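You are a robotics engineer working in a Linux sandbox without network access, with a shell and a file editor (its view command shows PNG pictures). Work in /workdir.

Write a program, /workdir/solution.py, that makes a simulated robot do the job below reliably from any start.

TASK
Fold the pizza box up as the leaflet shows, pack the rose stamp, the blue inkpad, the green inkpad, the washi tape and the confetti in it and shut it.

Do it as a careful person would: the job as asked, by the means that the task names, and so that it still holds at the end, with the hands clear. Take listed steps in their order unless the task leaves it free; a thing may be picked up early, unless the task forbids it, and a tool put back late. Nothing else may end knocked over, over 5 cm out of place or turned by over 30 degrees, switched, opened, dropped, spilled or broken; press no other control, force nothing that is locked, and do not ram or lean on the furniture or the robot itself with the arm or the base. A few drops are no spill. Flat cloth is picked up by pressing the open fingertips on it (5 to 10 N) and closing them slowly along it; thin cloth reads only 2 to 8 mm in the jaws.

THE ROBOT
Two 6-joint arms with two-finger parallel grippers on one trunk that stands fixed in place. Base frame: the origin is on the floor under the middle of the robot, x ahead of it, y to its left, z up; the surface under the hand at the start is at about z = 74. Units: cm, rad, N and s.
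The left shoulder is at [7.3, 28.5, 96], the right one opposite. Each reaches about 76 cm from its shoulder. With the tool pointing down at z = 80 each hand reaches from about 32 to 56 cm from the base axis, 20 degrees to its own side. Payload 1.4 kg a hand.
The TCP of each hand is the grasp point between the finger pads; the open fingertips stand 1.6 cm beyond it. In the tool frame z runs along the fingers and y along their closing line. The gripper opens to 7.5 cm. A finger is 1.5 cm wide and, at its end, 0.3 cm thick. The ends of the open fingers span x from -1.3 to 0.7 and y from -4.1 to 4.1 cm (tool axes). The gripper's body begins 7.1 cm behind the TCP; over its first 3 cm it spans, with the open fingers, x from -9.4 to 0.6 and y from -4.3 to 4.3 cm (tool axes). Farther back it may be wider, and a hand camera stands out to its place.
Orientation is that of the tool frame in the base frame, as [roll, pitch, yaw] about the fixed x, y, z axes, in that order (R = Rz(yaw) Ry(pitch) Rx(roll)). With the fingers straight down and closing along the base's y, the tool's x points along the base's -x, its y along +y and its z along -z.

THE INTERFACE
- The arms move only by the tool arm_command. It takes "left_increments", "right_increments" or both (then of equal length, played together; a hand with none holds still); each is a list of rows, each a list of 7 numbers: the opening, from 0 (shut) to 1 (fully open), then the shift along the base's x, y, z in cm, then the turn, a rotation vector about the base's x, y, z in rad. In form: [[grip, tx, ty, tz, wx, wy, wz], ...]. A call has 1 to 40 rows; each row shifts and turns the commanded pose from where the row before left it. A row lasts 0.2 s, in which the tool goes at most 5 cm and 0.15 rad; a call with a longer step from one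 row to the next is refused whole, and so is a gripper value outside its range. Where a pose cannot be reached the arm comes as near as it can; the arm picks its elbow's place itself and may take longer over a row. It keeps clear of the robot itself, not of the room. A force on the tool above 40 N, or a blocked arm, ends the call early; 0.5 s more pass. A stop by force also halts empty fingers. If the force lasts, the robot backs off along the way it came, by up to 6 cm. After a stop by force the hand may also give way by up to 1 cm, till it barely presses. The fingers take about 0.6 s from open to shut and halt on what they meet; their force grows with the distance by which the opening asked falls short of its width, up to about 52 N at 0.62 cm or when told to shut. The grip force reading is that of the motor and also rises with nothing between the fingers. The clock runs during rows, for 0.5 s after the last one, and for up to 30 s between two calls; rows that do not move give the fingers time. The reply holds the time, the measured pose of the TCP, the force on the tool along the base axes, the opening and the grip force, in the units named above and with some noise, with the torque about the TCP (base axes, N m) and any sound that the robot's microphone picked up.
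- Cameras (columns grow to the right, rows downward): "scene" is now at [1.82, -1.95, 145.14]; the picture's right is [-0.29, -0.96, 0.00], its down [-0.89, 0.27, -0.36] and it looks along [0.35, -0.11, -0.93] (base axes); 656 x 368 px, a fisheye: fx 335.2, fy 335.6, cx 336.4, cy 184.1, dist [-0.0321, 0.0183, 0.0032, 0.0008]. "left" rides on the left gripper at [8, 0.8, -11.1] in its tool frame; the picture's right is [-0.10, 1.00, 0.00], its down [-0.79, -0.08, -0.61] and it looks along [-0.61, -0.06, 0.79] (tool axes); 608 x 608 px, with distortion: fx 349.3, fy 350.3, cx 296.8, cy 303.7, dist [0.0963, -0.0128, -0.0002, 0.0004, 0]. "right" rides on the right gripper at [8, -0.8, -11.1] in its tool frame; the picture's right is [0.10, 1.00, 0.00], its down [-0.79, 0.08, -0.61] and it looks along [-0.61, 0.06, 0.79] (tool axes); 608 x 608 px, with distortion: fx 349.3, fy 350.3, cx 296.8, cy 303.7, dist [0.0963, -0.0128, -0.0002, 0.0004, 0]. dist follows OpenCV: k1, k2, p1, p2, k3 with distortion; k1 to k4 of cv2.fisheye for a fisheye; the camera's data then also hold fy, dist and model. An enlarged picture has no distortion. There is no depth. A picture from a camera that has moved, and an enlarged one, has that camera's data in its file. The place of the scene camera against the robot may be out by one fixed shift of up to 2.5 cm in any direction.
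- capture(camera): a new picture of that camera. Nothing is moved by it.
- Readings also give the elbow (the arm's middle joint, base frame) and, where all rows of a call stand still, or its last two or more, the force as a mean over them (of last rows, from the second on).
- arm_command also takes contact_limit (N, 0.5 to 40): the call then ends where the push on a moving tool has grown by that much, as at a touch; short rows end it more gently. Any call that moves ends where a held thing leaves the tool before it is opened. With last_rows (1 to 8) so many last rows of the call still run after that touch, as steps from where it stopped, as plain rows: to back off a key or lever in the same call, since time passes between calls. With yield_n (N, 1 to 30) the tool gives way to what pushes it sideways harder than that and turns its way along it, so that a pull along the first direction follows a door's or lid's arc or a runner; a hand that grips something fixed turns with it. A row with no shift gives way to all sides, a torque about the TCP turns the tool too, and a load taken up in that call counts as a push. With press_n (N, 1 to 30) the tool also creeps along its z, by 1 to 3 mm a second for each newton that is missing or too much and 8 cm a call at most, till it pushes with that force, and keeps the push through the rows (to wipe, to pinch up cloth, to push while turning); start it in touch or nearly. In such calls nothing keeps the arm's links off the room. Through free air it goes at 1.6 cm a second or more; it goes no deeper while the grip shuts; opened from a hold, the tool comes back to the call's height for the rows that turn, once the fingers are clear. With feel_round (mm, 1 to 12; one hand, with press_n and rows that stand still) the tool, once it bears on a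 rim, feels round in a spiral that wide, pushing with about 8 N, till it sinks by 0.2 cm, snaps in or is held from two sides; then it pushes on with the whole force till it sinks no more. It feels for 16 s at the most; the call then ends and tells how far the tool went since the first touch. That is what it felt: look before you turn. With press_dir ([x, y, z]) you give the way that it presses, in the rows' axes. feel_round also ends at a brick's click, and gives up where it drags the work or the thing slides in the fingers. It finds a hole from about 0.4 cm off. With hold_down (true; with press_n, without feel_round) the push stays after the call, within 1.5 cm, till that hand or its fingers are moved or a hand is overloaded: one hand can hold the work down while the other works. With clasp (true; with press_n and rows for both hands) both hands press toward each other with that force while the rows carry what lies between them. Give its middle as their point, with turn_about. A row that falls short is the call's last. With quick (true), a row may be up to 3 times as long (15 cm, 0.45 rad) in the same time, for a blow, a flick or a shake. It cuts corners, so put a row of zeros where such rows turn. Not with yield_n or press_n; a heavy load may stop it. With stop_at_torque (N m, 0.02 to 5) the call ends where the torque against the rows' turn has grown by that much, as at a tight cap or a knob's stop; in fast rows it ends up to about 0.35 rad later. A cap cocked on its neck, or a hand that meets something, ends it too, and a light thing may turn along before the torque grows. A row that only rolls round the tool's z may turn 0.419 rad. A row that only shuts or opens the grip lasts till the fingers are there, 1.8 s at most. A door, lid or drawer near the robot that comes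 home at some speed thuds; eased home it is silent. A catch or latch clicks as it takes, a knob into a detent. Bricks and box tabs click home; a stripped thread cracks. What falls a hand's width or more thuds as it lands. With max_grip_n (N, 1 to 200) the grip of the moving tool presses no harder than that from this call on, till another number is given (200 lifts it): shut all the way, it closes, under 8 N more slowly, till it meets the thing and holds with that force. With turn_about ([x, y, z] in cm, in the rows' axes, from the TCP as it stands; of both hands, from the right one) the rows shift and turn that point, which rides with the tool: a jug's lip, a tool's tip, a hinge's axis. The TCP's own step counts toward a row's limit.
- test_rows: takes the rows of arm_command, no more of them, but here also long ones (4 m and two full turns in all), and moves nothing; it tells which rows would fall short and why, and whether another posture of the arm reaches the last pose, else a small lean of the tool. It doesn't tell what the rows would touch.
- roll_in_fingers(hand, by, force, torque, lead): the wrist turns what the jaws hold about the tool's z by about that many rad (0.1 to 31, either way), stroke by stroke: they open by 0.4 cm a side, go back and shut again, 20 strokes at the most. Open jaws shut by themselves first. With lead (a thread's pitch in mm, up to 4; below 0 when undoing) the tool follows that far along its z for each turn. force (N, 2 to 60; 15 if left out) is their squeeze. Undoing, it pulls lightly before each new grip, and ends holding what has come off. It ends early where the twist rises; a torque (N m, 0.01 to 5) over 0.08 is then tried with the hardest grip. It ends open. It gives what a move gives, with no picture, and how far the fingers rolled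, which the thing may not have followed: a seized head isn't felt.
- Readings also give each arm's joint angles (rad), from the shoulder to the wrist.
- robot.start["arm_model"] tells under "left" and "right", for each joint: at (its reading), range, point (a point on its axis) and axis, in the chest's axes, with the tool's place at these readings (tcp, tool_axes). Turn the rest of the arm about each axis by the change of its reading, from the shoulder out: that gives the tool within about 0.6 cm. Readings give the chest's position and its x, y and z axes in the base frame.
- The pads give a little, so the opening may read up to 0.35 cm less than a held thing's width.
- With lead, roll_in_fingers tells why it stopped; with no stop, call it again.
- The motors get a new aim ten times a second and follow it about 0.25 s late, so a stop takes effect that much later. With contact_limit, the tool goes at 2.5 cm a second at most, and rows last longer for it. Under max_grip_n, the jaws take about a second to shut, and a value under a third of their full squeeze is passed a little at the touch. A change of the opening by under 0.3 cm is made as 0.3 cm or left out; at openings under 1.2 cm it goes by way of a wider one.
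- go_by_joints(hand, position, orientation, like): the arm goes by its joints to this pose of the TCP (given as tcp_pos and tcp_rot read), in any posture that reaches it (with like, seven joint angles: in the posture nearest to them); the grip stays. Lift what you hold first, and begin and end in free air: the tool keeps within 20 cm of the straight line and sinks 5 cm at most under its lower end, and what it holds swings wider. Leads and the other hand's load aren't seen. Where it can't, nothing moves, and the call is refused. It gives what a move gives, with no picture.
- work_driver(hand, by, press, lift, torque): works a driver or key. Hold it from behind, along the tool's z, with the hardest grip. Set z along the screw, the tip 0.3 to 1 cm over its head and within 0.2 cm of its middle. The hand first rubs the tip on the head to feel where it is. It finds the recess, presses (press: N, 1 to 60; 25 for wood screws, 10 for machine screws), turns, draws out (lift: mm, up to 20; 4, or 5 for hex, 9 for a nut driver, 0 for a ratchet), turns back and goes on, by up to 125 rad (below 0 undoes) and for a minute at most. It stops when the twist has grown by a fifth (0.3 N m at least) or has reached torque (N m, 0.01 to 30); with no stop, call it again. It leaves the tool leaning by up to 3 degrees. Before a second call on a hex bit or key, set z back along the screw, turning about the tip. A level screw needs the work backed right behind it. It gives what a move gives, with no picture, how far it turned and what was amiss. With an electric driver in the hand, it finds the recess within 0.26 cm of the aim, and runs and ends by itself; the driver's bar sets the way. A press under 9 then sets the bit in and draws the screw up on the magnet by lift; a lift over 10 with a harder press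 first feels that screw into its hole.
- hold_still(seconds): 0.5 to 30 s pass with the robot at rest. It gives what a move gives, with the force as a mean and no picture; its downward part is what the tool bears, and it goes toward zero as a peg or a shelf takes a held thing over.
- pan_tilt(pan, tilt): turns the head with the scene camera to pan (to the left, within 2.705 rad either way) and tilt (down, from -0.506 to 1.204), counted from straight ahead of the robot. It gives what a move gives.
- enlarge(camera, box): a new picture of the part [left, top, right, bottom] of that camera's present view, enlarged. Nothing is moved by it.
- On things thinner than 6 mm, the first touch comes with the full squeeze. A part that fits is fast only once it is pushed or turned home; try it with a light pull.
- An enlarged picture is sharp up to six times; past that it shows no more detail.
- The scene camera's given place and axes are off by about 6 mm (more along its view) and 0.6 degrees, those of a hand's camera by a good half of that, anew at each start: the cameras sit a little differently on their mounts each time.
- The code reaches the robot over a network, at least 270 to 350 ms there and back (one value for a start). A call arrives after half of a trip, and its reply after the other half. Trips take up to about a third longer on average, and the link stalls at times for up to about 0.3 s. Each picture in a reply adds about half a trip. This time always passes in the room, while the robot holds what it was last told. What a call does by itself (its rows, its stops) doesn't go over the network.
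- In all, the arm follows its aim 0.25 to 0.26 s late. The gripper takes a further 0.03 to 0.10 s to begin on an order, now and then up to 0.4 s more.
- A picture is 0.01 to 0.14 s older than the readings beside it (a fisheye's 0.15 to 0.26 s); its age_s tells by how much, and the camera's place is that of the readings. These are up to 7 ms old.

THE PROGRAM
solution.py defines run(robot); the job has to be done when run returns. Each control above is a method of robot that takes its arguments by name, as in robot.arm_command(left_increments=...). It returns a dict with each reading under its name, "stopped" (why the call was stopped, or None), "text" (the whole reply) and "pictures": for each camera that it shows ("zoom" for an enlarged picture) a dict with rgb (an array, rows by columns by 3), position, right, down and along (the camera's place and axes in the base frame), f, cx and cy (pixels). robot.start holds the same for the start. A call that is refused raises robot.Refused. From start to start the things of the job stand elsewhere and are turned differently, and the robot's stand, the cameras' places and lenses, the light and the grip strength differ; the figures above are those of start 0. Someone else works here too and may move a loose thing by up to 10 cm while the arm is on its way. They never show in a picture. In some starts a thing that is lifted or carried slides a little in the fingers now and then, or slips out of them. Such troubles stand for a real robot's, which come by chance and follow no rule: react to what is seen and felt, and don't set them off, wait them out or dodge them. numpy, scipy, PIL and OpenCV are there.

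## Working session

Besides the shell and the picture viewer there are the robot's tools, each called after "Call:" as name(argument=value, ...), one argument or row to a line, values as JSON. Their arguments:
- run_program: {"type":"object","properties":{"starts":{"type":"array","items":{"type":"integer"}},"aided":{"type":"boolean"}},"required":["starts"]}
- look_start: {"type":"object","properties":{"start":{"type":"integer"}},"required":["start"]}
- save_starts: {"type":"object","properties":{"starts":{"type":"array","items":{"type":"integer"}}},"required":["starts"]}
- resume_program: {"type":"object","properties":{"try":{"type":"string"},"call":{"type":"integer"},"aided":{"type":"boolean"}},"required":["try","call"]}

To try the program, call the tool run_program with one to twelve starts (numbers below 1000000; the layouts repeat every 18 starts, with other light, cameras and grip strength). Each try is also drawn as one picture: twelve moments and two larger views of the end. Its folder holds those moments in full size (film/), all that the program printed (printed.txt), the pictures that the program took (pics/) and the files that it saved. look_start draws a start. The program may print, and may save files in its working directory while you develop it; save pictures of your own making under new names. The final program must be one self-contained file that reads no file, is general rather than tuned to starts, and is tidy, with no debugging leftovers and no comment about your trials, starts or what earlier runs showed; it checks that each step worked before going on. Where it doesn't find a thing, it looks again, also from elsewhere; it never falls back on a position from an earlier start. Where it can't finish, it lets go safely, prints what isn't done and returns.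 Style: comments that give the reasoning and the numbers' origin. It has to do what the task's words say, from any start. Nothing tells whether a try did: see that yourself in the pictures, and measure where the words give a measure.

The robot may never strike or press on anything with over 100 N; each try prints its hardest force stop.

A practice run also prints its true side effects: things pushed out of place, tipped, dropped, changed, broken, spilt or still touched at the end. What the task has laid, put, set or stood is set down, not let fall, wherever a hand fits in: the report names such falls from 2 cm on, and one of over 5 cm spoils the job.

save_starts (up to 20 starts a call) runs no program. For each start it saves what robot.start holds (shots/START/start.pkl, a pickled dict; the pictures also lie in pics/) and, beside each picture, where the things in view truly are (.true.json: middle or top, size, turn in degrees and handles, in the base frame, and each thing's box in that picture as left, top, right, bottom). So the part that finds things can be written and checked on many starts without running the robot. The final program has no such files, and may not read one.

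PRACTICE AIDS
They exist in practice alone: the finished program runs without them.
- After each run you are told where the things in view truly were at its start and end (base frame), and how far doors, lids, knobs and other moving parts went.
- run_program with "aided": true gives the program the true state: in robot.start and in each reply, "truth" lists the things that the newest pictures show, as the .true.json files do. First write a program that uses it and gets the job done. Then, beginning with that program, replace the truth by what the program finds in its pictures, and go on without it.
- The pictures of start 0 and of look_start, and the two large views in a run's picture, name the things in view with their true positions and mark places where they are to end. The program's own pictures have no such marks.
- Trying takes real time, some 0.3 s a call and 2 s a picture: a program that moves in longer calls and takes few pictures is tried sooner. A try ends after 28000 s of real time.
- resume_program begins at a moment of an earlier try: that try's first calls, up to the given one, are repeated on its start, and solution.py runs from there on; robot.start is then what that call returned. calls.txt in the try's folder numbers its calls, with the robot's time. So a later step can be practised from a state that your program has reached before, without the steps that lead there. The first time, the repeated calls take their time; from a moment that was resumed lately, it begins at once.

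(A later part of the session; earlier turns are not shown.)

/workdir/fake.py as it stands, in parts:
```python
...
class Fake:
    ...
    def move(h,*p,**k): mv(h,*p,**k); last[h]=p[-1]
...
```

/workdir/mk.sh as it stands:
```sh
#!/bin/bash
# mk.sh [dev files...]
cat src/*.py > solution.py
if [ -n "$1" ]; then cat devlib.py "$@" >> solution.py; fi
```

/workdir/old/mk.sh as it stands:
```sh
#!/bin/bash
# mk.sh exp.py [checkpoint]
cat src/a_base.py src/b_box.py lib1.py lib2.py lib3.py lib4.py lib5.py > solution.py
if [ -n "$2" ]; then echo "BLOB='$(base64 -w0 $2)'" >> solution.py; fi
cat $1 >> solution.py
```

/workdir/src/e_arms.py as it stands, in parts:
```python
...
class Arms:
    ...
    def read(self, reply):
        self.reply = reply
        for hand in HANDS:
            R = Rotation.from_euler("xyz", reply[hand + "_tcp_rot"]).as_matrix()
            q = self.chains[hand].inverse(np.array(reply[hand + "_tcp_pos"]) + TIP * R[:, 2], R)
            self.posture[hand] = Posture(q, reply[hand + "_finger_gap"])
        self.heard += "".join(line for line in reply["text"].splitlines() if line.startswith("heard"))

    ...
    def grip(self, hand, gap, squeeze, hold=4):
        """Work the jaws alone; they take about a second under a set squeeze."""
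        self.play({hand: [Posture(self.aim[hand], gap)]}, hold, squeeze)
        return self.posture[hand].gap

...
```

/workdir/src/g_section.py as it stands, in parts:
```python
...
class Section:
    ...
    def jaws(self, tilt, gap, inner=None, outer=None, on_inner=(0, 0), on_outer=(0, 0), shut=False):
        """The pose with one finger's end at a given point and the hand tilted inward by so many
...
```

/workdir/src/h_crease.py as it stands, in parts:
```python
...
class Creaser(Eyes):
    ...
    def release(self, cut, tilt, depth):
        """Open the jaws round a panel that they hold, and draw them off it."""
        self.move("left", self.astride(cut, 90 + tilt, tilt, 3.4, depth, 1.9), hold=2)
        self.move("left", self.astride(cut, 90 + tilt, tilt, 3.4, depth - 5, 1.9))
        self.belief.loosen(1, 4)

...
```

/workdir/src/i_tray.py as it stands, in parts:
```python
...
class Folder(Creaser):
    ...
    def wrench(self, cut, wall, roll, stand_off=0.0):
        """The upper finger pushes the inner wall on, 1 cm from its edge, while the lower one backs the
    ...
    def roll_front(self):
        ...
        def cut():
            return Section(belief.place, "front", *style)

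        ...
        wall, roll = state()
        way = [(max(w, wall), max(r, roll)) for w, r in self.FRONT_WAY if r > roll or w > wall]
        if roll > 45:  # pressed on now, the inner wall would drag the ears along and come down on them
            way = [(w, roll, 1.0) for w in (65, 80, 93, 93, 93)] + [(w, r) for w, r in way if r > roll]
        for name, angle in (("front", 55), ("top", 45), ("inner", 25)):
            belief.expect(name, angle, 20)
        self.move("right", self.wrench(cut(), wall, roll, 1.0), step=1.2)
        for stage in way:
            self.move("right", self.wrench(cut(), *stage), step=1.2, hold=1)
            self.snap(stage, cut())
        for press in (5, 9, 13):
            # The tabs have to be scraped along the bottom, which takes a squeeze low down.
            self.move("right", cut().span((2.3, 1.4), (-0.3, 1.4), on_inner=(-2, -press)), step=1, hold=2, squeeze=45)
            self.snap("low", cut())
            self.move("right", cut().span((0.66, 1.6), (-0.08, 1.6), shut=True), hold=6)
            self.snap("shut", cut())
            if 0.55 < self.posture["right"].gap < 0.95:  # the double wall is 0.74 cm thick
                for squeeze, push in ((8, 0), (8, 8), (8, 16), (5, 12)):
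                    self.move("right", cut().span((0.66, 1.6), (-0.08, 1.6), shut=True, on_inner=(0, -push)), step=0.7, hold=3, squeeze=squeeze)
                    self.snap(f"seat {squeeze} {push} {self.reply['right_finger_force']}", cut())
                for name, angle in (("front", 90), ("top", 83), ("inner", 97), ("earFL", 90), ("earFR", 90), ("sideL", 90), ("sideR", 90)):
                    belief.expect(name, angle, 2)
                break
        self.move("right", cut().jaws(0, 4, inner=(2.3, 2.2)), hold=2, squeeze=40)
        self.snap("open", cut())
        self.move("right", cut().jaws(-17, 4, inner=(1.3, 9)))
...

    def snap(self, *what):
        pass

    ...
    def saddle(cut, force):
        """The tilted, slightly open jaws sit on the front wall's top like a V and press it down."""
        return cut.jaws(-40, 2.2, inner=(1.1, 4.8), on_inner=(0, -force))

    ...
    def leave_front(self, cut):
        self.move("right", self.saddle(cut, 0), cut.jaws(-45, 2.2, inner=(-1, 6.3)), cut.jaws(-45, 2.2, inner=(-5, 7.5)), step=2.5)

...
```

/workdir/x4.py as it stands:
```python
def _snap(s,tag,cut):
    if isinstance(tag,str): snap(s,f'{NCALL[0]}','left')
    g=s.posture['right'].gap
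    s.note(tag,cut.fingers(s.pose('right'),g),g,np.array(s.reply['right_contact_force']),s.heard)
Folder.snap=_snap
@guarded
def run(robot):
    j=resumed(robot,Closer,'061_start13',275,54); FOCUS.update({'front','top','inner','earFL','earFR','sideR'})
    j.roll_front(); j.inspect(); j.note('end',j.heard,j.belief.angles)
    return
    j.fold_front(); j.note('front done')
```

```bash
cd /workdir && cat src/e_arms.py src/f_eyes.py src/g_section.py
```

```text
# ---------------------------------------------------------------- moving the arms

# Where the middle of the fingers' ends is to be, with the force (N) and moment (N cm) to give there.
Pose = namedtuple("Pose", "tip R gap force moment", defaults=(np.zeros(3), np.zeros(3)))
Posture = namedtuple("Posture", "q gap")

# The robot's own platform ends 16 cm ahead, 12 to 15 cm over the table; the arms stand on it.
BODY = np.vstack([corners((8, 12, 16), np.arange(-42, 43, 2), (86, 89)),
                  corners((6, 11), (-35, -30, -25, 25, 30, 35), (92, 96, 100))])
NOTHING = np.array([[0.0, 0.0, -100.0]])  # a point that is in no hand's way


def raised(pose, height):
    """The same pose, higher up and with no push."""
    return Pose(pose.tip + height * UP, pose.R, pose.gap)


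def other(hand):
    return HANDS[1 - HANDS.index(hand)]


class Arms:
    """Moves the hands to true poses. The joints are springs, so a push is asked for by aiming past it."""

    STIFFNESS = np.array([80.0, 80.0, 80.0, 10.0, 10.0, 10.0])  # N m a rad, from pressing on the table
    FRICTION = np.array([2.3, 6.0, 3.5, 4.0, 4.0, 4.5]) * 1e-3  # rad that each joint trails its aim

    def __init__(self, robot):
        self.robot = robot
        self.chains = {hand: Chain(robot.start, hand) for hand in HANDS}
        self.belief = Belief(self.chains)
        self.clutter = np.empty((0, 3))  # points on the leaflet, the tray and all else on the table
        self.heard = ""
        self.carrying = False
        self.posture = {}
        self.read(robot.start)
        self.gap = {hand: min(OPEN, self.posture[hand].gap) for hand in HANDS}
        self.bias = {hand: np.zeros(6) for hand in HANDS}
        self.aim, self.sent, self.slip = {}, {}, {}
        self.start_over()

    def read(self, reply):
        self.reply = reply
        for hand in HANDS:
            R = Rotation.from_euler("xyz", reply[hand + "_tcp_rot"]).as_matrix()
            q = self.chains[hand].inverse(np.array(reply[hand + "_tcp_pos"]) + TIP * R[:, 2], R)
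            self.posture[hand] = Posture(q, reply[hand + "_finger_gap"])
        self.heard += "".join(line for line in reply["text"].splitlines() if line.startswith("heard"))

    def start_over(self):
        """At the start and after a stop, the commanded pose is the measured one."""
        for hand in HANDS:
            self.aim[hand] = self.sent[hand] = self.posture[hand].q
            self.slip[hand] = np.zeros(6)

    def pose(self, hand):
        tip, R, _, _ = self.belief.arm(hand, self.posture[hand].q)
        return Pose(tip, R, self.gap[hand])

    def trim(self, hand):
        """With the hand at rest in free air, take out part of its lag; all of it, if that is no mere friction."""
        lag = self.aim[hand] - self.posture[hand].q
        self.bias[hand] = self.bias[hand] + np.where(np.abs(lag) > 0.025, 0.8, 0.3) * lag

    def joints(self, hand, pose):
        """The joint angles to aim at for a true pose and push."""
        chain = self.chains[hand]
        true = chain.inverse(pose.tip, pose.R)
        q = true - self.belief.joint_error(hand, true - self.belief.joint_error(hand, true))
        _, _, points, dirs = chain.forward(true)
        torque = (np.cross(dirs, pose.tip - points) @ pose.force + dirs @ pose.moment) / 100
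        return q + torque * (1 / self.STIFFNESS + Belief.SAG)

    def ease(self, hand, poses, avoid=NOTHING):
        """How comfortably the hand takes all these poses: the least room (rad) in a joint's range,
        with 10 cm of space round the hand counting as one rad."""
        least = np.inf
        for pose in poses:
            near = self.clutter[np.abs(self.clutter - pose.tip).max(1) < 20]
            bulk = pose.tip + np.vstack(hand_parts(pose.gap)[2:]) @ pose.R.T
            space = min(clearance(*pose[:3], BODY) - 1, clearance(*pose[:3], np.vstack([near, avoid])),
                        bulk[:, 2].min() - TABLE)
            least = min(least, self.chains[hand].room(self.joints(hand, pose)), space / 10)
            if least < -0.3:
                break
        return least

    def choose(self, hand, options, poses_for, avoid=NOTHING, enough=0.1):
        """The first option whose poses the hand takes with ease, or else about as well as any other's."""
        tried = []
        for option in options:
            tried.append((self.ease(hand, poses_for(option), avoid), option))
            if tried[-1][0] > enough:
                break
        best = max(ease for ease, _ in tried)
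        self.last_ease, option = next(pair for pair in tried if pair[0] >= best - 0.025)
        return option

    def between(self, hand, q0, q1, step):
        """Postures from q0 to q1 that keep a row to this many cm and under the 0.15 rad allowed."""
        count = 1
        while True:
            qs = q0 + (q1 - q0) * np.linspace(0, 1, count + 1)[:, None]
            poses = [self.chains[hand].forward(q)[:2] for q in qs]
            worst = max(max(np.linalg.norm(b[0] - a[0]) / step, np.linalg.norm(turn_of(b[1] @ a[1].T)) / 0.125)
                        for a, b in zip(poses, poses[1:]))
            if worst <= 1:
                return qs[1:]
            count = max(count + 1, int(count * worst))

    def track(self, hand, poses, step, start=None):
        """Postures, one a row, through these poses. A pose a little out of reach is come near to."""
        chain = self.chains[hand]
        track = [start or Posture(self.aim[hand], self.gap[hand])]
        for pose in poses:
            q = self.joints(hand, pose)
            if chain.room(q) < -0.15:
                raise Trouble(f"the {hand} hand can't reach {np.round(pose.tip, 1)}")
            qs = self.between(hand, track[-1].q, np.clip(q, chain.low + 0.03, chain.high - 0.03), step)
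            track += map(Posture, qs, np.linspace(track[-1].gap, pose.gap, len(qs) + 1)[1:])
        return track[1:]

    def row(self, hand, posture):
        """The row that takes a hand on to a posture. Each joint is aimed ahead by its friction."""
        chain = self.chains[hand]
        self.slip[hand] = np.clip(self.slip[hand] + (posture.q - self.aim[hand]) / 0.005, -1, 1)
        q = np.clip(posture.q + self.slip[hand] * self.FRICTION + self.bias[hand], chain.low + 0.01, chain.high - 0.01)
        tip0, R0, _, _ = chain.forward(self.sent[hand])
        while True:
            tip, R, _, _ = chain.forward(q)
            shift, spin = tip - tip0 - TIP * (R[:, 2] - R0[:, 2]), turn_of(R @ R0.T)
            if np.linalg.norm(shift) < 4.95 and np.linalg.norm(spin) < 0.149:
                break
            q = q + 0.1 * (self.sent[hand] - q)  # too long after a new trim or a stop; the next row catches up
        self.aim[hand], self.sent[hand], self.gap[hand] = posture.q, q, posture.gap
        return [float(x) for x in (np.clip(posture.gap / OPEN, 0, 1), *shift, *spin)]

    def play(self, tracks, hold=0, squeeze=None):
        """Run one track a hand, then stand for some rows.

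        Card that slides along both pads makes the robot stop as if it had lost a load. Unless
        a hand does carry something, both go on from there."""
        count, done = max(map(len, tracks.values())) + hold, 0
        options = {} if squeeze is None else {"max_grip_n": squeeze}
        while done < count:
            batch = range(done, min(done + 40, count))
            rows = {hand + "_increments": [self.row(hand, track[min(i, len(track) - 1)]) for i in batch]
                    for hand, track in tracks.items()}
            try:
                self.read(self.robot.arm_command(**rows, **options))
                stop = self.reply["stopped"] or ("out of reach" if "out of reach" in self.reply["text"] else "")
            except self.robot.Refused as refusal:
                stop = str(refusal)
            done = batch.stop
            if stop:
                tracks = {hand: tracks.get(hand, [Posture(self.aim[hand], self.gap[hand])]) for hand in HANDS}
                self.start_over()
                slid = re.search(r"row (\d+).*held thing left", stop)
                if self.carrying or not slid:
                    raise Trouble(stop)
                done, count = batch.start + int(slid[1]) - 1, count + 1

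    def move(self, hand, *poses, step=4.0, hold=0, squeeze=None):
        self.play({hand: self.track(hand, poses, step)}, hold, squeeze)

    def grip(self, hand, gap, squeeze, hold=4):
        """Work the jaws alone; they take about a second under a set squeeze."""
        self.play({hand: [Posture(self.aim[hand], gap)]}, hold, squeeze)
        return self.posture[hand].gap

    def route(self, hand, goal, things):
        """A track to a pose that keeps clear of these points, the table, the body and the other hand.

        It is the straight one in the joints if that will do, else one that rises or draws back
        first and comes down or in at the end. Nearness at either end can't be helped."""
        here = self.pose(hand)
        partner = self.pose(other(hand))
        points = np.vstack([things, BODY, hand_points(*partner[:3])])

        def space(tip, R, gap):
            return min(clearance(tip, R, gap, points), hand_points(tip, R, gap)[:, 2].min() - TABLE)

        def ways(pose):
            return [[]] + [[Pose(pose.tip + length * way, pose.R, pose.gap)] for length in (4, 8, 13)
                           for way in (UP, -pose.R[:, 2])]

        ends = [(pose.tip, space(*pose[:3])) for pose in (here, goal)]
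        vias = [a + b for a in ways(here) for b in ways(goal)]
        vias.sort(key=lambda via: sum(np.linalg.norm(b.tip - a.tip) for a, b in zip([here] + via, via + [goal])))
        home = self.lookout(hand, here.gap)
        vias += [a + [home] + b for a in ways(here)[3:] for b in ways(goal)[3:]]
        best = -np.inf, None
        for via in vias:
            if via and self.ease(hand, via) < 0:
                continue
            track = self.track(hand, via + [goal], 4.2)
            margin = np.inf
            for q, gap in track:
                tip, R, _, _ = self.belief.arm(hand, q)
                wanted = min(2.0, *(near - 0.3 + 0.15 * np.linalg.norm(tip - end) for end, near in ends))
                margin = min(margin, space(tip, R, gap) - wanted)
                if margin < best[0]:
                    break
            best = max(best, (margin, track), key=lambda pair: pair[0])
            if margin >= 0:
                break
        return best[1]

    @staticmethod
    def lookout(hand, gap):
        """A pose high up in front of the arm, from which everything else can be reached."""
        s = 1 if hand == "left" else -1
        return Pose(np.array([34.0, 26.0 * s, 99.0]), axes((0.35, 0, -1), (-1, 0, 0)), gap)

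    @staticmethod
    def parking(hand):
        """A pose out to the side, where the arm hides nothing of the work from the head's camera."""
        s = 1 if hand == "left" else -1
        return Pose(np.array([24.0, 50.0 * s, 98.0]), axes((0.15, 0.15 * s, -1), (-0.7, -0.7 * s, 0)), OPEN)


# ---------------------------------------------------------------- looking

class Eyes(Arms):
    """Takes pictures and keeps the belief in step with them."""

    HEAD_POSES = ((0.15, 1.1), (0.4, 1.05), (-0.15, 1.15))  # pan and tilt; the first shows the whole work

    def __init__(self, robot):
        super().__init__(robot)
        self.fingers_seen = dict.fromkeys(HANDS, 0)
        self.table = None
        self.head = None  # the head's camera, as a view of the whole table

    def things(self):
        return np.vstack([self.belief.shape().points(), self.clutter])

    def travel(self, hand, pose, squeeze=None):
        self.play({hand: self.route(hand, pose, self.things())}, squeeze=squeeze)

    def park(self, *hands):
        self.play({hand: self.route(hand, self.parking(hand), self.things()) for hand in hands}, squeeze=40)

    def picture(self, camera):
        view = View(self.robot.capture(camera=camera)["pictures"][camera])
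        if camera in HANDS and self.fingers_seen[camera] < 3 and self.posture[camera].gap > 7:
            self.fingers_seen[camera] += self.belief.see_fingers(view, camera, self.posture[camera])
        return view

    def close_up(self, points):
        """An enlarged picture of these points from the head's camera."""
        pixels = self.head.project(points)
        low, high = np.maximum(pixels.min(0) - 15, 0), np.minimum(pixels.max(0) + 15, self.head.size - 1)
        if (high - low).min() < 20:
            raise Trouble("that lies outside the head camera's view")
        return View(self.robot.enlarge(camera="scene", box=[int(x) for x in (*low, *high)])["pictures"]["zoom"])

    def overview(self):
        """The whole table from the head."""
        self.head = self.picture("scene")
        self.belief.camera(self.head, "scene", self.posture)
        return self.head

    def see_from_head(self, share=0.55):
        return self.belief.see(self.close_up(self.belief.shape().points()), "scene", self.posture, share)

    def find_box(self, swing=50):
        """Search the whole table for the box, turned by up to so many degrees from what is believed."""
        belief = self.belief
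        yaws = belief.place[2] + np.radians(np.arange(-swing, swing + 1, 5))
        before = belief.x.copy(), belief.P.copy()
        belief.put_box(search_box(self.overview(), belief.angles, yaws))
        if self.see_from_head():
            belief.x[2] = (belief.x[2] + math.pi) % (2 * math.pi) - math.pi
            return True
        belief.x, belief.P = before
        return False

    def survey(self, swing=50):
        """With the arms out of the way, find the box and map what else is on the table."""
        self.park(*HANDS)
        for pan, tilt in self.HEAD_POSES:
            self.read(self.robot.pan_tilt(pan=pan, tilt=tilt))
            self.read(self.robot.hold_still(seconds=0.5))
            if self.find_box(swing):
                self.table = Table(self.overview(), self.belief.shape())
                self.clutter = self.table.points
                return
            self.belief.doubt = np.maximum(2 * self.belief.doubt, 3)
            swing = 180
        raise GiveUp("the box can't be found")

    def inspect(self):
        """Take the arms away and look at the whole box, whose creases creep and whose place may have changed."""
        self.park(*HANDS)
        self.belief.relax(5)
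        if not self.see_from_head(0.7):
            self.survey()

    def see(self, hand):
        """Fit the box to a picture from a hand at rest; if it isn't where it was, search near there."""
        view = self.picture(hand)
        p, R = view.p, view.R
        for doubt in (2, 6):
            self.belief.relax(doubt)
            if self.belief.see(view, hand, self.posture):
                return True
            view.p, view.R = p, R
            self.belief.loosen(2, 6)
        return False

    def look(self, hand):
        self.trim(hand)
        if not self.see(hand):
            raise Lost(f"the {hand} hand doesn't see the box where it should be")

    def get_bearings(self):
        """Each hand looks at the blank from a few sides, which shows most of its arm's errors."""
        for hand, rolls in (("left", (0, 70, -70)), ("right", (0, 50, -50))):
            middle = np.array([*self.belief.place[:2], TABLE])
            outward = unit((middle - self.chains[hand].points[0]) * (1, 1, 0))

            def pose(roll, back, lean):
                camera = turn(math.radians(roll) * UP) @ -outward
                return Pose(middle - back * outward + 3 * camera + 12 * UP, axes(sin(lean) * outward - cos(lean) * UP, camera), OPEN)

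            options = [(back, lean) for back in (0, 5, 10, 15) for lean in (0, 20, 35)]
            for roll in rolls:
                self.travel(hand, pose(roll, *self.choose(hand, options, lambda o: [pose(roll, *o)], enough=0.2)))
                self.look(hand)
            self.park(hand)


# ---------------------------------------------------------------- poses at a crease

WIDE = 7.4  # the opening used for work, just short of the jaws' stop

# For each crease that is worked on: its middle, the way to the card's middle, and the panel's width.
SECTIONS = {
    "sideL": ((-8.13, 0), (1, 0), 5.17), "sideR": ((8.13, 0), (-1, 0), 5.17),
    "wingL": ((-7.66, 20.4), (1, 0), 4.49), "wingR": ((7.66, 20.4), (-1, 0), 4.49),
    "flap": ((0, 25.4), (0, -1), 4.55), "front": ((0, -7.06), (0, 1), 5.17), "back": ((0, 7.06), (0, -1), 5.14),
}


def ray(angle):
    """In a section: the way along a panel that is folded up by this angle."""
    return np.array([-cos(angle), sin(angle)])


def face(angle):
    """In a section: the way that such a panel's inner face looks."""
    return np.array([sin(angle), cos(angle)])


def along_panels(*panels, off=0.0):
    """In a section: the end of a chain of (length, crease angle), off the last panel to its inner side."""
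    point, total = np.array([0, CARD / 2]), 0.0
    for length, angle in panels:
        total += angle
        point = point + length * ray(total)
    return point + off * face(total)


def in_box(place, u, v, z=0.0):
    return (place[0], place[1], TABLE) + turn(place[2] * UP) @ (u, v, z)


class Section:
    """The upright plane across a crease, in which a fold is planned: x runs inward from the crease, z up.

    The jaws close within that plane, with an inner and an outer finger. The hand's camera points
    to one side along the crease; the hand may lean that way, and work off the crease's middle."""

    def __init__(self, place, name, side=1, lean=0.0, shift=0.0):
        middle, inward, self.width = SECTIONS[name]
        self.plane = np.array([turn(place[2] * UP) @ (*inward, 0), UP])
        self.along = side * cross(UP, self.plane[0])
        self.origin = in_box(place, *middle) + shift * self.along
        self.lean = lean
        self.at = lambda place: Section(place, name, side, lean, shift)

    def jaws(self, tilt, gap, inner=None, outer=None, on_inner=(0, 0), on_outer=(0, 0), shut=False):
        """The pose with one finger's end at a given point and the hand tilted inward by so many
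        degrees, each finger pushing with a given force. Shut, the jaws squeeze what keeps that gap."""
        half = face(90 + tilt) * gap / 2
        middle = inner - half if outer is None else outer + half
        down = -ray(90 + tilt) @ self.plane
        tip = self.origin + middle @ self.plane - 0.5 * abs(sin(self.lean)) * down  # its corner leads
        R = axes(cos(self.lean) * down - sin(self.lean) * self.along, self.along)
        a, b = on_inner @ self.plane, on_outer @ self.plane
        return Pose(tip, R, 0.0 if shut else gap, a + b, cross(half @ self.plane, a - b))

    def span(self, inner, outer, **pushes):
        """The pose with the two fingers' ends at these points."""
        x, z = np.subtract(inner, outer)
        return self.jaws(-math.degrees(math.atan2(z, x)), min(math.hypot(x, z), WIDE), inner=inner, **pushes)

    def fingers(self, pose, gap):
        """Where the inner and the outer finger's end are in a pose."""
        x, z = -self.plane @ pose.R[:, 2]
        middle, half = self.plane @ (pose.tip - self.origin), face(90 + math.degrees(math.atan2(x, z))) * gap / 2
        return middle + half, middle - half
```

```bash
cd /workdir && cat src/h_crease.py src/j_lid.py
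```

```text
# ---------------------------------------------------------------- breaking creases

class Creaser(Eyes):
    """Slides the box about, and breaks the creases of panels that lie flat on the table.

    The card springs back: folded to an angle, it stays at about 0.6 of it less 7 degrees. So a
    panel that is to stand upright has to be folded nearly flat onto its neighbour first."""

    def approach(self, hand, name, strokes, styles, height=6.0, avoid=NOTHING):
        """Choose the style (side, lean, shift, and what else the strokes take) in which the hand works
        at a crease most easily, hover over the first stroke and look. Gives the section as now seen."""
        def section(style):
            return Section(self.belief.place, name, *style[:3])

        def poses(style):
            first, *rest = strokes(section(style), *style[3:])
            return [raised(first, height), first, *rest]

        style = self.choose(hand, styles, poses, avoid)
        self.note("style", name, style, self.last_ease)
        self.hover(hand, lambda: poses(style)[0])
        return (section(style), *style[3:])

    def hover(self, hand, pose_now):
        """Go to a pose that depends on the box's place, and look; again if that showed it elsewhere."""
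        for _ in range(3):
            self.travel(hand, pose_now(), squeeze=40)
            self.look(hand)
            if np.linalg.norm(pose_now().tip - self.pose(hand).tip) < 1.5:
                return
        raise Trouble(f"the {hand} hand doesn't get over its work")

    def land(self, hand, pose):
        """Come down gently on the card or table, learn its height from the touch, then press in full."""
        share = 4 / np.linalg.norm(pose.force)
        self.move(hand, raised(pose, 1.2), step=2)
        self.move(hand, pose._replace(force=share * pose.force, moment=share * pose.moment), step=0.4, hold=1)
        tip = self.pose(hand).tip
        self.note("touch", tip - pose.tip)
        if abs(tip[2] - pose.tip[2]) > 0.9:
            raise Trouble(f"the {hand} hand met no surface where it should have")
        self.belief.touch(hand, self.posture[hand].q, tip, pose.tip[2])
        self.move(hand, pose, hold=1)

    def take_off(self, hand, pose, height=7.0):
        """Ease off a pressing pose before rising, so that nothing is dragged along."""
        self.move(hand, raised(pose, 0.6), raised(pose, height), step=3)

    def misfit(self, places, best_x):
        """How badly the box, as it is now folded, would lie at each of these places (x, y, yaw).

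        By the arms' joint ranges, both hands take all their poses with its middle near (40, 15) and
        the lid straight to the left. But its low parts, and the finger that has yet to get at the
        edge of each flat panel, must be clear of the other things; and it must not tip off the table."""
        belief = self.belief
        card = Shape((0, 0, 0), belief.angles).points()
        needs = [card[card[:, 2] < TABLE + 3, :2], [(0, -11)]]
        for name, (middle, inward, width) in SECTIONS.items():
            if belief.angle(name) < 18 and name != "back":
                finger = middle - np.array(inward) * (13.7 if name == "front" else width + 1.5)
                needs.append([finger + off * np.array(inward[::-1]) for off in (-2, 2)])

        def field_at(field, points):
            c, s = np.cos(places[:, 2:]), np.sin(places[:, 2:])
            u, v = np.transpose(points)
            return Table.lookup(field, np.stack([places[:, :1] + c * u - s * v, places[:, 1:2] + s * u + c * v], -1)).min(1)

        crowded = np.maximum(1.0 - field_at(self.table.free, np.vstack(needs)), 0)
        hanging = np.maximum(1.0 - field_at(self.table.inside, [(-8.1, -7), (-8.1, 25), (0, -20)]), 0)
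        off = (places - (best_x, 15, -0.03)) / (1.2, 3.0, 0.06)
        return dots(off, off) + (6 * crowded) ** 2 + (3 * hanging) ** 2

    def carry(self, name, goal):
        """Take a raised side wall between the jaws and draw the box to another place (x, y, yaw)."""
        def strokes(cut, depth, tilt):
            return [self.astride(cut.at(place), 90 + tilt, tilt, CARD, depth, shut=True)
                    for place in np.linspace(self.belief.place, goal, 4)]

        tilts = (-20, -12, -8) if self.belief.angle(name) < 48 else (-12, -20, 0)
        cut, depth, tilt, _ = self.take_edge(name, strokes, self.styles(*zip(tilts, tilts)))
        poses = strokes(cut, depth, tilt)
        self.belief.loosen(3, 10)
        self.move("left", *[raised(pose, 0.3) for pose in poses], poses[-1], step=1.5, hold=1)
        self.belief.put_box(goal)
        self.belief.expect(name, max(self.belief.angle(name), 40), 8)
        self.release(cut.at(goal), tilt, depth)

    def settle(self, best_x=40.0):
        """Move the box to the best place for the work, unless it lies nearly as well already
        or has no wall yet to be taken by."""
        belief = self.belief
        places = corners(np.arange(35, 44, 0.5), np.arange(10, 33, 0.75), np.arange(-0.2, 0.15, 0.04))
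        for _ in range(2):
            misfit = self.misfit(np.vstack([belief.place, places]), best_x)
            goal = places[misfit[1:].argmin()]
            walls = [name for name in self.sides_by_reach(min(belief.place[0], goal[0])) if belief.angle(name) >= 18]
            if not walls or misfit[0] < misfit.min() + 4 or (np.abs(goal - belief.place) < (0.7, 0.7, 0.05)).all():
                return
            self.note("settle", belief.place, misfit[0], goal, misfit.min())
            self.carry(walls[0], goal)
            self.inspect()

    @staticmethod
    def sides_by_reach(x):
        """The two side walls of a box this far ahead, the handier one first."""
        return ("sideL", "sideR") if x > 38 else ("sideR", "sideL")

    @staticmethod
    def styles(*extras):
        """Ways to hold the hand at a crease, the plainest first; extras are tried at each of them."""
        return [(side, lean, 0.0, *extra) for extra in extras or [()] for lean in (0, 12, -12, 24, -24) for side in (1, -1)]

    def lift(self, name):
        """Raise a flat panel's edge a little. One finger pins the card at the crease, the other
        closes on the panel's cut edge, and the hand tilts about the pinning finger."""
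        def strokes(cut, tilt):
            return [cut.jaws(-1.7, WIDE, inner=(1.3, CARD), on_inner=(0, -12), on_outer=(0, -6)),
                    cut.jaws(tilt, 4.5, inner=(0, CARD), on_inner=(0, -10))]

        styles = sorted(self.styles((40,), (33,), (27,)), key=lambda style: abs(style[1]) > 20)
        cut, tilt = self.approach("left", name, strokes, styles)
        self.land("left", strokes(cut, tilt)[0])
        gap = self.grip("left", 0, 12, hold=5)
        self.note("lift", gap, cut.fingers(self.pose("left"), gap), tilt, cut.lean)
        self.belief.expect(name, max(self.belief.angle(name), 0.4 * tilt), 7)
        self.belief.loosen(0.5, 2)
        if gap < 3:
            raise Trouble("the finger slid over the card's edge")
        x = cut.fingers(self.pose("left"), gap)[0][0]
        # The jaws go on closing, by up to a centimetre, as the edge creeps up the pad.
        self.move("left", *[cut.jaws(t, gap, inner=(x, CARD), on_inner=(0, t / 8 - 15))._replace(gap=gap - 1.1)
                            for t in np.linspace(0, tilt, 5)])
        self.note("lifted", self.posture["left"].gap)
        self.move("left", cut.jaws(tilt, gap, inner=(x, CARD), on_inner=(0, -4)), hold=2)
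        self.move("left", cut.jaws(tilt, gap, inner=(x, CARD + 1)), cut.jaws(tilt, WIDE, inner=(x, 2)),
                  cut.jaws(tilt / 2, WIDE, inner=(x, 7)), squeeze=40)

    @staticmethod
    def astride(cut, angle, tilt, gap, depth, back=0.0, shut=False):
        """The outer finger reaches this far past the edge of a panel at an angle, and stands back from it."""
        x, z = along_panels((cut.width, angle)) - depth * ray(90 + tilt) - back * face(90 + tilt)
        return cut.jaws(tilt, gap, outer=(x, max(z, 0.25)), shut=shut)

    def take_edge(self, name, strokes_after, styles, avoid=NOTHING):
        """Take a panel whose edge is off the table between the jaws. They lean outward, so that
        the outer finger gets under the edge and the panel stands up as they shut."""
        def depth(cut, tilt):
            return np.clip((cut.width * sin(self.belief.angle(name)) - 0.3) / cos(tilt), 1.2, 2.0)

        def strokes(cut, tilt, *more):
            return [self.astride(cut, self.belief.angle(name), tilt, 6, depth(cut, tilt), 1),
                    *strokes_after(cut, depth(cut, tilt), *more)]

        cut, tilt, *more = self.approach("left", name, strokes, styles, 5, avoid)
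        angle, deep = self.belief.angle(name), depth(cut, tilt)
        between = min(angle - tilt, 80)  # the angle between the panel and the pads

        def gap(between):
            return deep * cos(between) / sin(between) + 0.2

        self.move("left", self.astride(cut, angle, tilt, 6, -0.5, 1), self.astride(cut, angle, tilt, 6, deep, 1),
                  self.astride(cut, angle, tilt, min(gap(between) + 1, 6), deep, 0.4), step=1.5)
        closing = [self.astride(cut, b + tilt, tilt, gap(b), deep) for b in np.linspace(between, 62, 4) if between < 62]
        self.move("left", *closing, self.astride(cut, 78 + tilt, tilt, 0.5, deep, shut=True),
                  self.astride(cut, 90 + tilt, tilt, CARD, deep, shut=True), step=1, hold=3)
        self.belief.loosen(0.7, 3)
        self.note("pinch", self.posture["left"].gap, tilt, more, cut.lean)
        if not 0.07 < self.posture["left"].gap < 0.5:
            raise Trouble("the jaws missed the card")
        return (cut, deep, tilt, *more)

    def release(self, cut, tilt, depth):
        """Open the jaws round a panel that they hold, and draw them off it."""
        self.move("left", self.astride(cut, 90 + tilt, tilt, 3.4, depth, 1.9), hold=2)
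        self.move("left", self.astride(cut, 90 + tilt, tilt, 3.4, depth - 5, 1.9))
        self.belief.loosen(1, 4)

    def bend(self, name):
        """Take a raised panel by its edge and fold it some 35 degrees past upright."""
        def strokes(cut, depth, tilt):
            return [self.astride(cut, 90 + tilt, tilt, CARD, depth)]

        styles = self.styles((-20, 38), (-12, 38), (-20, 32), (-12, 32), (-8, 27))
        cut, depth, start, tilt = self.take_edge(name, strokes, styles)
        self.move("left", *[self.astride(cut, 90 + t, t, CARD, depth, shut=True) for t in np.linspace(start, tilt, 7)[1:]])
        self.note("bent")
        self.belief.expect(name, 0.6 * (90 + tilt) - 12, 8)
        # Let go of while bent, the card would shove the box away.
        self.move("left", *[self.astride(cut, 90 + t, t, CARD, depth, shut=True) for t in np.linspace(tilt, start, 5)[1:]])
        self.release(cut, start, depth)

    def nip(self, name, angle, force):
        """Fold a standing panel nearly flat. The inner finger pins the card just beyond where the
        panel's edge will come down, and the outer one closes in and presses the panel over."""
        def reach(cut):
            return float(np.clip(WIDE - 0.6 - cut.width * cos(self.belief.angle(name)), 3.0, cut.width + 0.1))

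        def pressing(cut, pin, angle, push):
            outer = along_panels((0.57 * pin, angle), off=-CARD / 2)
            push = push * face(angle)
            return cut.span((pin, 0.3), outer, on_inner=(-push[0], -14 - push[1]), on_outer=push)

        def opened(cut, pin, tilt):
            return cut.jaws(tilt, WIDE - (tilt - 8) / 10 * pin / 5, inner=(pin, 0.2), on_inner=(0, -14))

        def strokes(cut):
            return [opened(cut, reach(cut), 8), pressing(cut, reach(cut), 120, 0)]

        cut, = self.approach("left", name, strokes, self.styles(), height=7)
        pin = reach(cut)
        angle = min(angle, 165 - 10 * (cut.width - pin))  # else the edge would meet the inner finger
        self.land("left", opened(cut, pin, 8))
        way = [opened(cut, pin, tilt) for tilt in (8, 14, 21, 27)] + [pressing(cut, pin, 120, 0), pressing(cut, pin, 138, 1)]
        self.move("left", *way[1:], pressing(cut, pin, angle - 8, force / 2), hold=1)
        self.move("left", pressing(cut, pin, angle, force), hold=2)
        self.note("nip", pin, angle, force, cut.lean)
        self.belief.expect(name, 0.6 * angle - 10, 7)
        self.move("left", pressing(cut, pin, 150, 0), *way[::-1])
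        self.take_off("left", way[0])
        self.belief.loosen(0.5, 2)

    def crease(self, name, least, over):
        """Work on a panel till it stands by itself at the least angle, folding it over to another.

        The hand leans outward at times, so near panels need room before the robot, and far ones reach."""
        nips = 0
        for _ in range(14):
            angle = self.belief.angle(name)
            self.note("angle", name, angle)
            if angle >= least - 3 * max(nips - 1, 0):
                return
            try:
                self.settle(38 if name.endswith("R") else 40)
                if angle < 18:
                    self.lift(name)
                elif angle < 48:
                    self.bend(name)
                else:
                    self.nip(name, over + 3 * nips, 5 + nips)
                    nips += 1
            except Trouble as trouble:
                self.belief.expect(name, self.belief.angle(name), 20)
                self.recover(trouble)
            self.inspect()
        raise GiveUp(f"the crease of the {name} doesn't hold")

    def let_go(self):
        """Open the jaws a little and draw the hands up from whatever they are at."""
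        for hand in HANDS:
            here = self.pose(hand)
            if here.tip[2] < TABLE + 9:
                gap = min(WIDE, self.posture[hand].gap + 2)
                try:
                    self.move(hand, here._replace(gap=gap), hold=2, squeeze=40)
                    self.move(hand, raised(here._replace(gap=gap), TABLE + 9 - here.tip[2]), step=2)
                except Trouble as trouble:
                    print(f"while letting go: {trouble}")

    def recover(self, trouble):
        print(f"trying again: {trouble}")
        self.belief.loosen(1, 4)
        self.let_go()

    def note(self, *what):
        pass


# ---------------------------------------------------------------- the lid

def on_lid(wall, lid, far, off=0.0):
    """In the back's section: a point this far along the lid, with the back wall and the lid at these angles."""
    return along_panels((5.14, wall), (far, lid), off=off)


def on_flap(wall, lid, flap, far, off=0.0):
    return along_panels((5.14, wall), (13.2, lid), (far, flap), off=off)


class Closer(Folder):
    """Raises the back wall and shuts the lid."""

    # Back wall, lid and the hand's tilt on the way up; the wrist can't follow the flap all the way.
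    LID_WAY = ((10, 5, 0), (25, 8, 12), (45, 10, 25), (65, 10, 35), (80, 10, 42), (90, 10, 48), (70, 10, 35), (48, 10, 18))

    def raise_back(self):
        """Carry the lid up by its flap till the back wall stands; let go, it sinks back half way."""
        def carry(cut, wall, lid, tilt, far=2.8, gap=0.0):
            back = Section(self.belief.place, "back", -1, cut.lean)
            return back.jaws(tilt, gap, inner=on_flap(wall, lid, 90 + tilt - wall - lid, far) + gap / 2 * face(90 + tilt))

        def strokes(cut, depth):
            return [carry(cut, *stage) for stage in self.LID_WAY[:6]]

        front = self.hold_front(5)
        styles = [(-1, lean, 0.0, tilt) for tilt in (-25, -15) for lean in (20, 30, 10, 38)]
        cut, depth, _ = self.take_edge("flap", strokes, styles)
        self.note("raise", self.last_ease)
        for name, angle in (("back", 43), ("lid", 5), ("flap", 45)):
            self.belief.expect(name, angle, 15)
        self.move("left", *[carry(cut, *stage, cut.width - depth) for stage in self.LID_WAY[:6]], step=2, hold=1)
        self.note("lid up")
        self.move("left", *[carry(cut, *stage, cut.width - depth) for stage in self.LID_WAY[6:]], step=2)
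        self.move("left", carry(cut, *self.LID_WAY[-1], 3, 4.5), hold=2)
        self.move("left", carry(cut, *self.LID_WAY[-1], 8, 4.5))
        self.leave_front(front)

    def fold_back(self):
        for _ in range(10):
            try:
                if self.belief.angle("back") > 30:
                    return
                self.settle()
                if self.belief.angle("flap") < 18:
                    self.lift("flap")
                else:
                    self.raise_back()
            except Trouble as trouble:
                self.recover(trouble)
            self.inspect()
        raise GiveUp("the back wall doesn't come up")

    @staticmethod
    def behind_lid(cut, wall, lid, stand_off=0.3):
        """The upper finger is at the middle of the lid's outside; the lower one trails."""
        return cut.jaws(np.interp(wall + lid, (50, 123), (-62, -50)), WIDE, inner=on_lid(wall, lid, 6.6, -stand_off))

    @staticmethod
    def on_top(cut, lid, force=0.0):
        """The upper finger is on the lid, and the lower one keeps the back wall upright."""
        pose = cut.span(on_lid(90, lid, 6.4, -0.3), (-0.04, 3.9))
        return pose._replace(force=-force * UP)

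    def lid_strokes(self, cut):
        wall, lid = self.belief.angle("back"), self.belief.angle("lid")
        return [self.behind_lid(cut, wall, lid, 2), self.behind_lid(cut, 90, 33), self.on_top(cut, 66), self.on_top(cut, 90)]

    def guide(self, cut, lid, flap, far, push, stand_off=0.35):
        """The right hand's shut fingers touch the outside of the flap."""
        x, z = on_flap(90, lid, flap, far, -stand_off)
        return cut.jaws(-48, 0, inner=(14.12 - x, z), on_inner=(push, 0))

    def shut_lid(self):
        """The left hand pushes the lid over from behind, while the right one holds the box.

        The flap must not be creased to a right angle, for only its spring against the inner wall
        keeps the lid down. It would land on the front wall, so the right hand tucks it in."""
        belief = self.belief
        style = self.choose("left", [(-1, lean) for lean in (15, 25, 5, 35)],
                            lambda style: self.lid_strokes(Section(belief.place, "back", *style)))
        self.note("shut", style, self.last_ease)
        front = self.hold_front(4)
        back = Section(belief.place, "back", *style)
        wall, lid = belief.angle("back"), belief.angle("lid")
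        self.travel("left", self.behind_lid(back, wall, lid, 3.5))
        way = [(max(w, wall), max(a, lid)) for w, a in ((60, 6), (80, 8), (90, 15), (90, 33))]
        for name, angle in (("back", 48), ("lid", 30)):
            belief.expect(name, angle, 20)
        self.move("left", self.behind_lid(back, wall, lid, 1), *[self.behind_lid(back, *stage) for stage in way], step=2)
        self.move("left", self.on_top(back, 50), self.on_top(back, 66), step=1, hold=1)
        self.note("half")
        self.leave_front(front)
        self.move("right", front.jaws(-48, 0, inner=(-6, 12)), front.jaws(-48, 0, inner=(-4, 14.5)), hold=1)
        self.note("off")
        lid, flap = 61, belief.angle("flap")
        self.move("right", self.guide(front, lid, flap, 3.2, 0, 1.5), step=2)
        for stage in ((lid, 70, 3.2, 0.7), (63, 85, 3.2, 1.4), (64, 98, 3.2, 2), (67, 112, 3.2, 2.5)):
            self.move("right", self.guide(front, *stage), step=1, hold=1)
            self.note("guide", stage)
        for top, tip, push in ((73, (2.06, 7.3), 2.5), (80, (1.76, 6.5), 2.3), (80, (1.16, 6.2), 2), (84, (0.56, 6.2), 1)):
            self.play({"left": self.track("left", [self.on_top(back, top, 1)], 1),
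                       "right": self.track("right", [front.jaws(-48, 0, inner=tip, on_inner=(push, 0))], 1)}, hold=1)
            self.note("tuck", top, tip)
        self.move("right", front.jaws(-48, 0, inner=(-2, 7.5)), front.jaws(-48, 0, inner=(-5, 12)), step=2)
        self.move("left", self.on_top(back, 87, 3), self.on_top(back, 90, 3), self.on_top(back, 92, 10), step=0.7, hold=2)
        self.note("pressed")
        down = self.on_top(back, 90)
        self.move("left", *[down._replace(tip=down.tip + (x, z) @ back.plane) for x, z in ((-0.7, 1.5), (-0.7, 6), (-6, 12))], step=2)
        for name, angle in (("back", 88), ("lid", 93), ("flap", 86), ("wingL", 90), ("wingR", 90)):
            belief.expect(name, angle, 5)
        belief.loosen(0.7, 2)
```

```bash
cd /workdir && tail -12 runs/064_start13/log.txt | cut -c1-220; python - <<'E'
import re
s=open('src/i_tray.py').read()
a=s.index("                for squeeze, push in ((8, 0)")
b=s.index("    def snap(self")
s=s[:a]+'''                break
        self.grip("right", 1.8, 40, hold=3)
        self.snap("open", cut())
        self.move("right", cut().jaws(-10, 2.4, inner=(1.4, 4.2)), cut().jaws(-40, 2.2, inner=(1.1, 5.5)), step=1.5)
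        self.snap("over", cut())
        for force in (4, 8, 13, 20):
            self.move("right", self.saddle(cut(), force), step=0.5, hold=2)
            self.snap(f"press {force}", cut())
        self.leave_front(cut())
        self.release(*held)

'''+s[b:]
s=s.replace('''            self.move("right", self.wrench(cut(), *stage), step=1.2, hold=1)
            self.snap(stage, cut())
''','''            self.move("right", self.wrench(cut(), *stage), step=1.2)
''')
open('src/i_tray.py','w').write(s)
E
./mk.sh x4.py; grep -n "sed\|def " x2.py; cat x2.py; cat fake.py | head -60
```

```text
749/341 style front [1 0 -4.5] 0.22 | earFL=88 front=90 top=71 inner=109 earFR=90 sideR=89 [39.6 19.5 -2]
   see#12 right True [98 171] {'inner': 38, 'top': 28, 'front': 57} [-0.4 0.3 -0.5]
   see#13 scene False [270 402]  [-0.5 0.2 -0.5]
779/355 front is [97.63 83.11 97.02]  | earFL=88 front=90 top=71 inner=109 earFR=90 sideR=89 [39.7 19.6 -2]
779/355 style front [1 0 0] 0.24 | earFL=88 front=90 top=71 inner=109 earFR=90 sideR=89 [39.7 19.6 -2]
   see#15 right False [113 207] {'inner': 38, 'top': 28, 'front': 57} [-0.4 0.3 -0.2]
   see#16 right True [114 207] {'inner': 38, 'top': 28, 'front': 58} [-0.6 0.1 -0.3]
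  STOP in move:928 < hold_front:1659 < fold_front:1679 < run:1917 rows 19 tip [38.71 14.07 80.55] z [0 0.7 -0.72] F [-1.6, -1.0, 0.7] q [0.72 0.9 1.41 0.23 1.04 0.91] call 360 []
trying again: stopped in row 21 (right hand): the arm was blocked (hand on something outside); the commanded pose is now the measured one
   see#17 scene False [277 400]  [-0.5 -0.2 -0.3]
812/370 front is [97.71 83.15 97.03]  | earFL=88 front=90 top=71 inner=109 earFR=90 sideR=89 [39.6 19.9 -2]
812/370 front done | earFL=88 front=90 top=71 inner=109 earFR=90 sideR=89 [39.6 19.9 -2]
1:def job(j):
10:def run(robot):
def job(j):
    for n in j.sides_by_reach(j.belief.place[0]): FOCUS.clear(); FOCUS.add(n); j.crease(n,78,150)
    j.note('sides')
    for e in ('earBL','earBR','earFL','earFR'): FOCUS.clear(); FOCUS.update({e,'side'+e[-1]}); j.fold_ear(e)
    FOCUS.clear(); FOCUS.update({'front','top','inner','earFL','earFR'})
    j.fold_front(); j.note('front done')
    for n in ('wingL','wingR'): FOCUS.clear(); FOCUS.add(n); j.crease(n,86,163)
    FOCUS.clear(); FOCUS.update({'back','lid','flap'}); j.fold_back(); j.note('back done')
    FOCUS.update({'wingL','wingR'}); j.shut_lid(); j.inspect(); j.note('shut')
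def run(robot):
    import traceback
    j=devjob(robot,Closer)
    try:
        j.belief.put_box([40,15,0]); j.survey(180); j.get_bearings(); j.survey(); job(j)
    except Exception: print(traceback.format_exc())
from lib import *
import traceback
class Fake:
    class Refused(Exception): pass
    def __init__(s,start):
        s.start=start; s.r={k:v for k,v in start.items() if k!='pictures'}; s.t=0; s.force=200; s.pose={h:(np.array(s.r[h+'_tcp_pos'],float),Rotation.from_euler('xyz',s.r[h+'_tcp_rot']).as_matrix()) for h in HANDS}
    def arm_command(s,max_grip_n=None,**k):
        s.force=max_grip_n or s.force; s.r=dict(s.r,text='',stopped=None)
        for h in HANDS:
            rows=k.get(h+'_increments')
            if not rows: continue
            assert 1<=len(rows)<=40
            p,R=s.pose[h]
            for g,*d in rows:
                assert np.linalg.norm(d[:3])<=5 and np.linalg.norm(d[3:])<=.15 and 0<=g<=1,(g,d)
                p=p+d[:3]; R=turn(d[3:])@R
            s.pose[h]=p,R; n=len(rows)
            s.r[h+'_tcp_pos']=p; s.r[h+'_tcp_rot']=Rotation.from_matrix(R).as_euler('xyz')
            s.r[h+'_finger_gap']=max(g*7.5,s.held(h))
        s.t+=.2*n+.9; s.r['time']=s.t; return s.r
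    def held(s,h): return {12:5.7,45:.72}.get(s.force,.16)
    def hold_still(s,seconds): return s.r
    def pan_tilt(s,**k): return s.r
def fakejob(k,cls,place=None):
    d=pickle.load(open(glob.glob(f'runs/057_start{k}/sv.pkl')[0],'rb')); st=pickle.load(open(f'shots/{k}/start.pkl','rb'))
    j=cls(Fake(st)); v=View.__new__(View); v.__dict__=dict(d['head']); j.head=v
    j.belief.x[:3]=d['x'][:3]; j.table=Table(v,j.belief.shape()); j.clutter=j.table.points
    if place is not None: j.belief.x[:3]=place
    j.see=lambda hand:True; j.see_from_head=lambda share=0:True
    j.note=lambda *w:print(f'{j.robot.t:.0f}',*map(fm,w))
    def land(hand,pose): j.move(hand,raised(pose,1.2),pose)
    j.land=land
    last={}; mv,pl,ps=j.move,j.play,j.pose
    def play(tr,*a,**k):
        for h in tr: last.pop(h,None)
        pl(tr,*a,**k)
    def move(h,*p,**k): mv(h,*p,**k); last[h]=p[-1]
    j.play,j.move,j.pose=play,move,lambda h: Pose(*last[h][:3]) if h in last else ps(h)
    return j
```

Call:
resume_program(
  try="061_start13",
  call=275,
  aided=true,
)

```text
start 13: the program ran to its end; ended at 689 s after 35 calls; force stops 0; side effects: kit box front is still touched; kit box inner is still touched; kit box left side is still touched; picture: runs/066_start13/film.png
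truly, at the start (base frame, cm): pizza box middle [52.3, 23.0, 74.1], turned -2.0 degrees; rose stamp middle [45.7, -13.5, 75.4], turned 23.0 degrees; pizza box inside top [52.3, 23.1, 74.2], turned -2.0 degrees; blue inkpad middle [43.4, -6.7, 75.3], turned 14.0 degrees; green inkpad middle [50.2, -4.6, 75.3], turned 21.0 degrees; washi tape middle [52.5, -11.4, 75.3], turned 18.0 degrees; confetti middle [51.2, -19.4, 75.4], turned 18.0 degrees; pizza box left front ear middle [41.3, 13.7, 74.1], turned to -0.0 degrees (shut 90.0, open 0.0); pizza box left side middle [41.6, 23.3, 74.1], turned to -0.0 degrees (shut 90.0, open 0.0); pizza box front wall middle [52.0, 13.3, 74.1], turned to -0.0 degrees (shut 90.0, open 0.0); pizza box wall top middle [51.9, 10.5, 74.1], turned to -0.0 degrees (shut 90.0, open 0.0); pizza box left back ear middle [42.0, 32.9, 74.1], turned to 0.0 degrees (shut 90.0, open 0.0); pizza box inner wall middle [51.8, 7.6, 74.1], turned to -0.0 degrees (shut 90.0, open 0.0); pizza box back wall middle [52.7, 32.6, 74.1], turned to -0.0 degrees (shut 90.0, open 0.0); pizza box left lid wing middle [43.3, 42.5, 74.1], turned to 0.0 degrees (shut 90.0, open 0.0); pizza box right front ear middle [62.6, 12.9, 74.1], turned to -0.0 degrees (shut 90.0, open 0.0)
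truly, at the end (base frame, cm): pizza box middle [39.8, 19.5, 74.2], turned -2.0 degrees; pizza box inside top [39.8, 19.6, 74.3], turned -2.0 degrees; green inkpad middle [50.2, -4.6, 75.3], turned 21.0 degrees; washi tape middle [52.5, -11.4, 75.3], turned 18.0 degrees; confetti middle [51.2, -19.4, 75.4], turned 18.0 degrees; pizza box wall top middle [39.5, 12.4, 79.5], turned to 61.4 degrees (shut 90.0, open 0.0); pizza box front wall middle [39.5, 12.3, 76.8], turned to 86.8 degrees (shut 90.0, open 0.0); pizza box inner wall middle [39.6, 14.4, 77.8], turned to 78.0 degrees (shut 90.0, open 0.0); pizza box left back ear middle [34.7, 26.5, 76.8], turned to 88.3 degrees (shut 90.0, open 0.0); pizza box left side middle [31.6, 19.8, 76.8], turned to 89.0 degrees (shut 90.0, open 0.0); pizza box left front ear middle [34.3, 12.9, 76.8], turned to 89.4 degrees (shut 90.0, open 0.0); pizza box right front ear middle [44.8, 12.5, 76.8], turned to 89.3 degrees (shut 90.0, open 0.0); pizza box back wall middle [40.2, 29.1, 74.2], turned to -0.3 degrees (shut 90.0, open 0.0); pizza box right side middle [48.0, 19.1, 76.8], turned to 88.2 degrees (shut 90.0, open 0.0); pizza box right back ear middle [45.4, 26.2, 76.8], turned to 86.2 degrees (shut 90.0, open 0.0); pizza box left lid wing middle [30.9, 39.0, 74.2], turned to 0.4 degrees (shut 90.0, open 0.0)
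truly, parts that move: pizza box left front ear turns from 90 (shut) to 0 (open) degrees: -0 at the start, -0 to 91.9 on the way, 89.4 at the end; pizza box left side turns from 90 (shut) to 0 (open) degrees: -0 at the start, -0 to 89.8 on the way, 89 at the end; pizza box front wall turns from 90 (shut) to 0 (open) degrees: -0 at the start, -0 to 90.6 on the way, 86.8 at the end; pizza box wall top turns from 90 (shut) to 0 (open) degrees: -0 at the start, -0 to 96.8 on the way, 61.4 at the end; pizza box left back ear turns from 90 (shut) to 0 (open) degrees: 0 at the start, 0 to 88.4 on the way, 88.3 at the end; pizza box inner wall turns from 90 (shut) to 0 (open) degrees: -0 at the start, -0 to 108.8 on the way, 78 at the end; pizza box back wall turns from 90 (shut) to 0 (open) degrees: -0 at the start, -0.3 to 0.3 on the way, -0.3 at the end; pizza box left lid wing turns from 90 (shut) to 0 (open) degrees: 0 at the start, 0 to 0.4 on the way, 0.4 at the end
```

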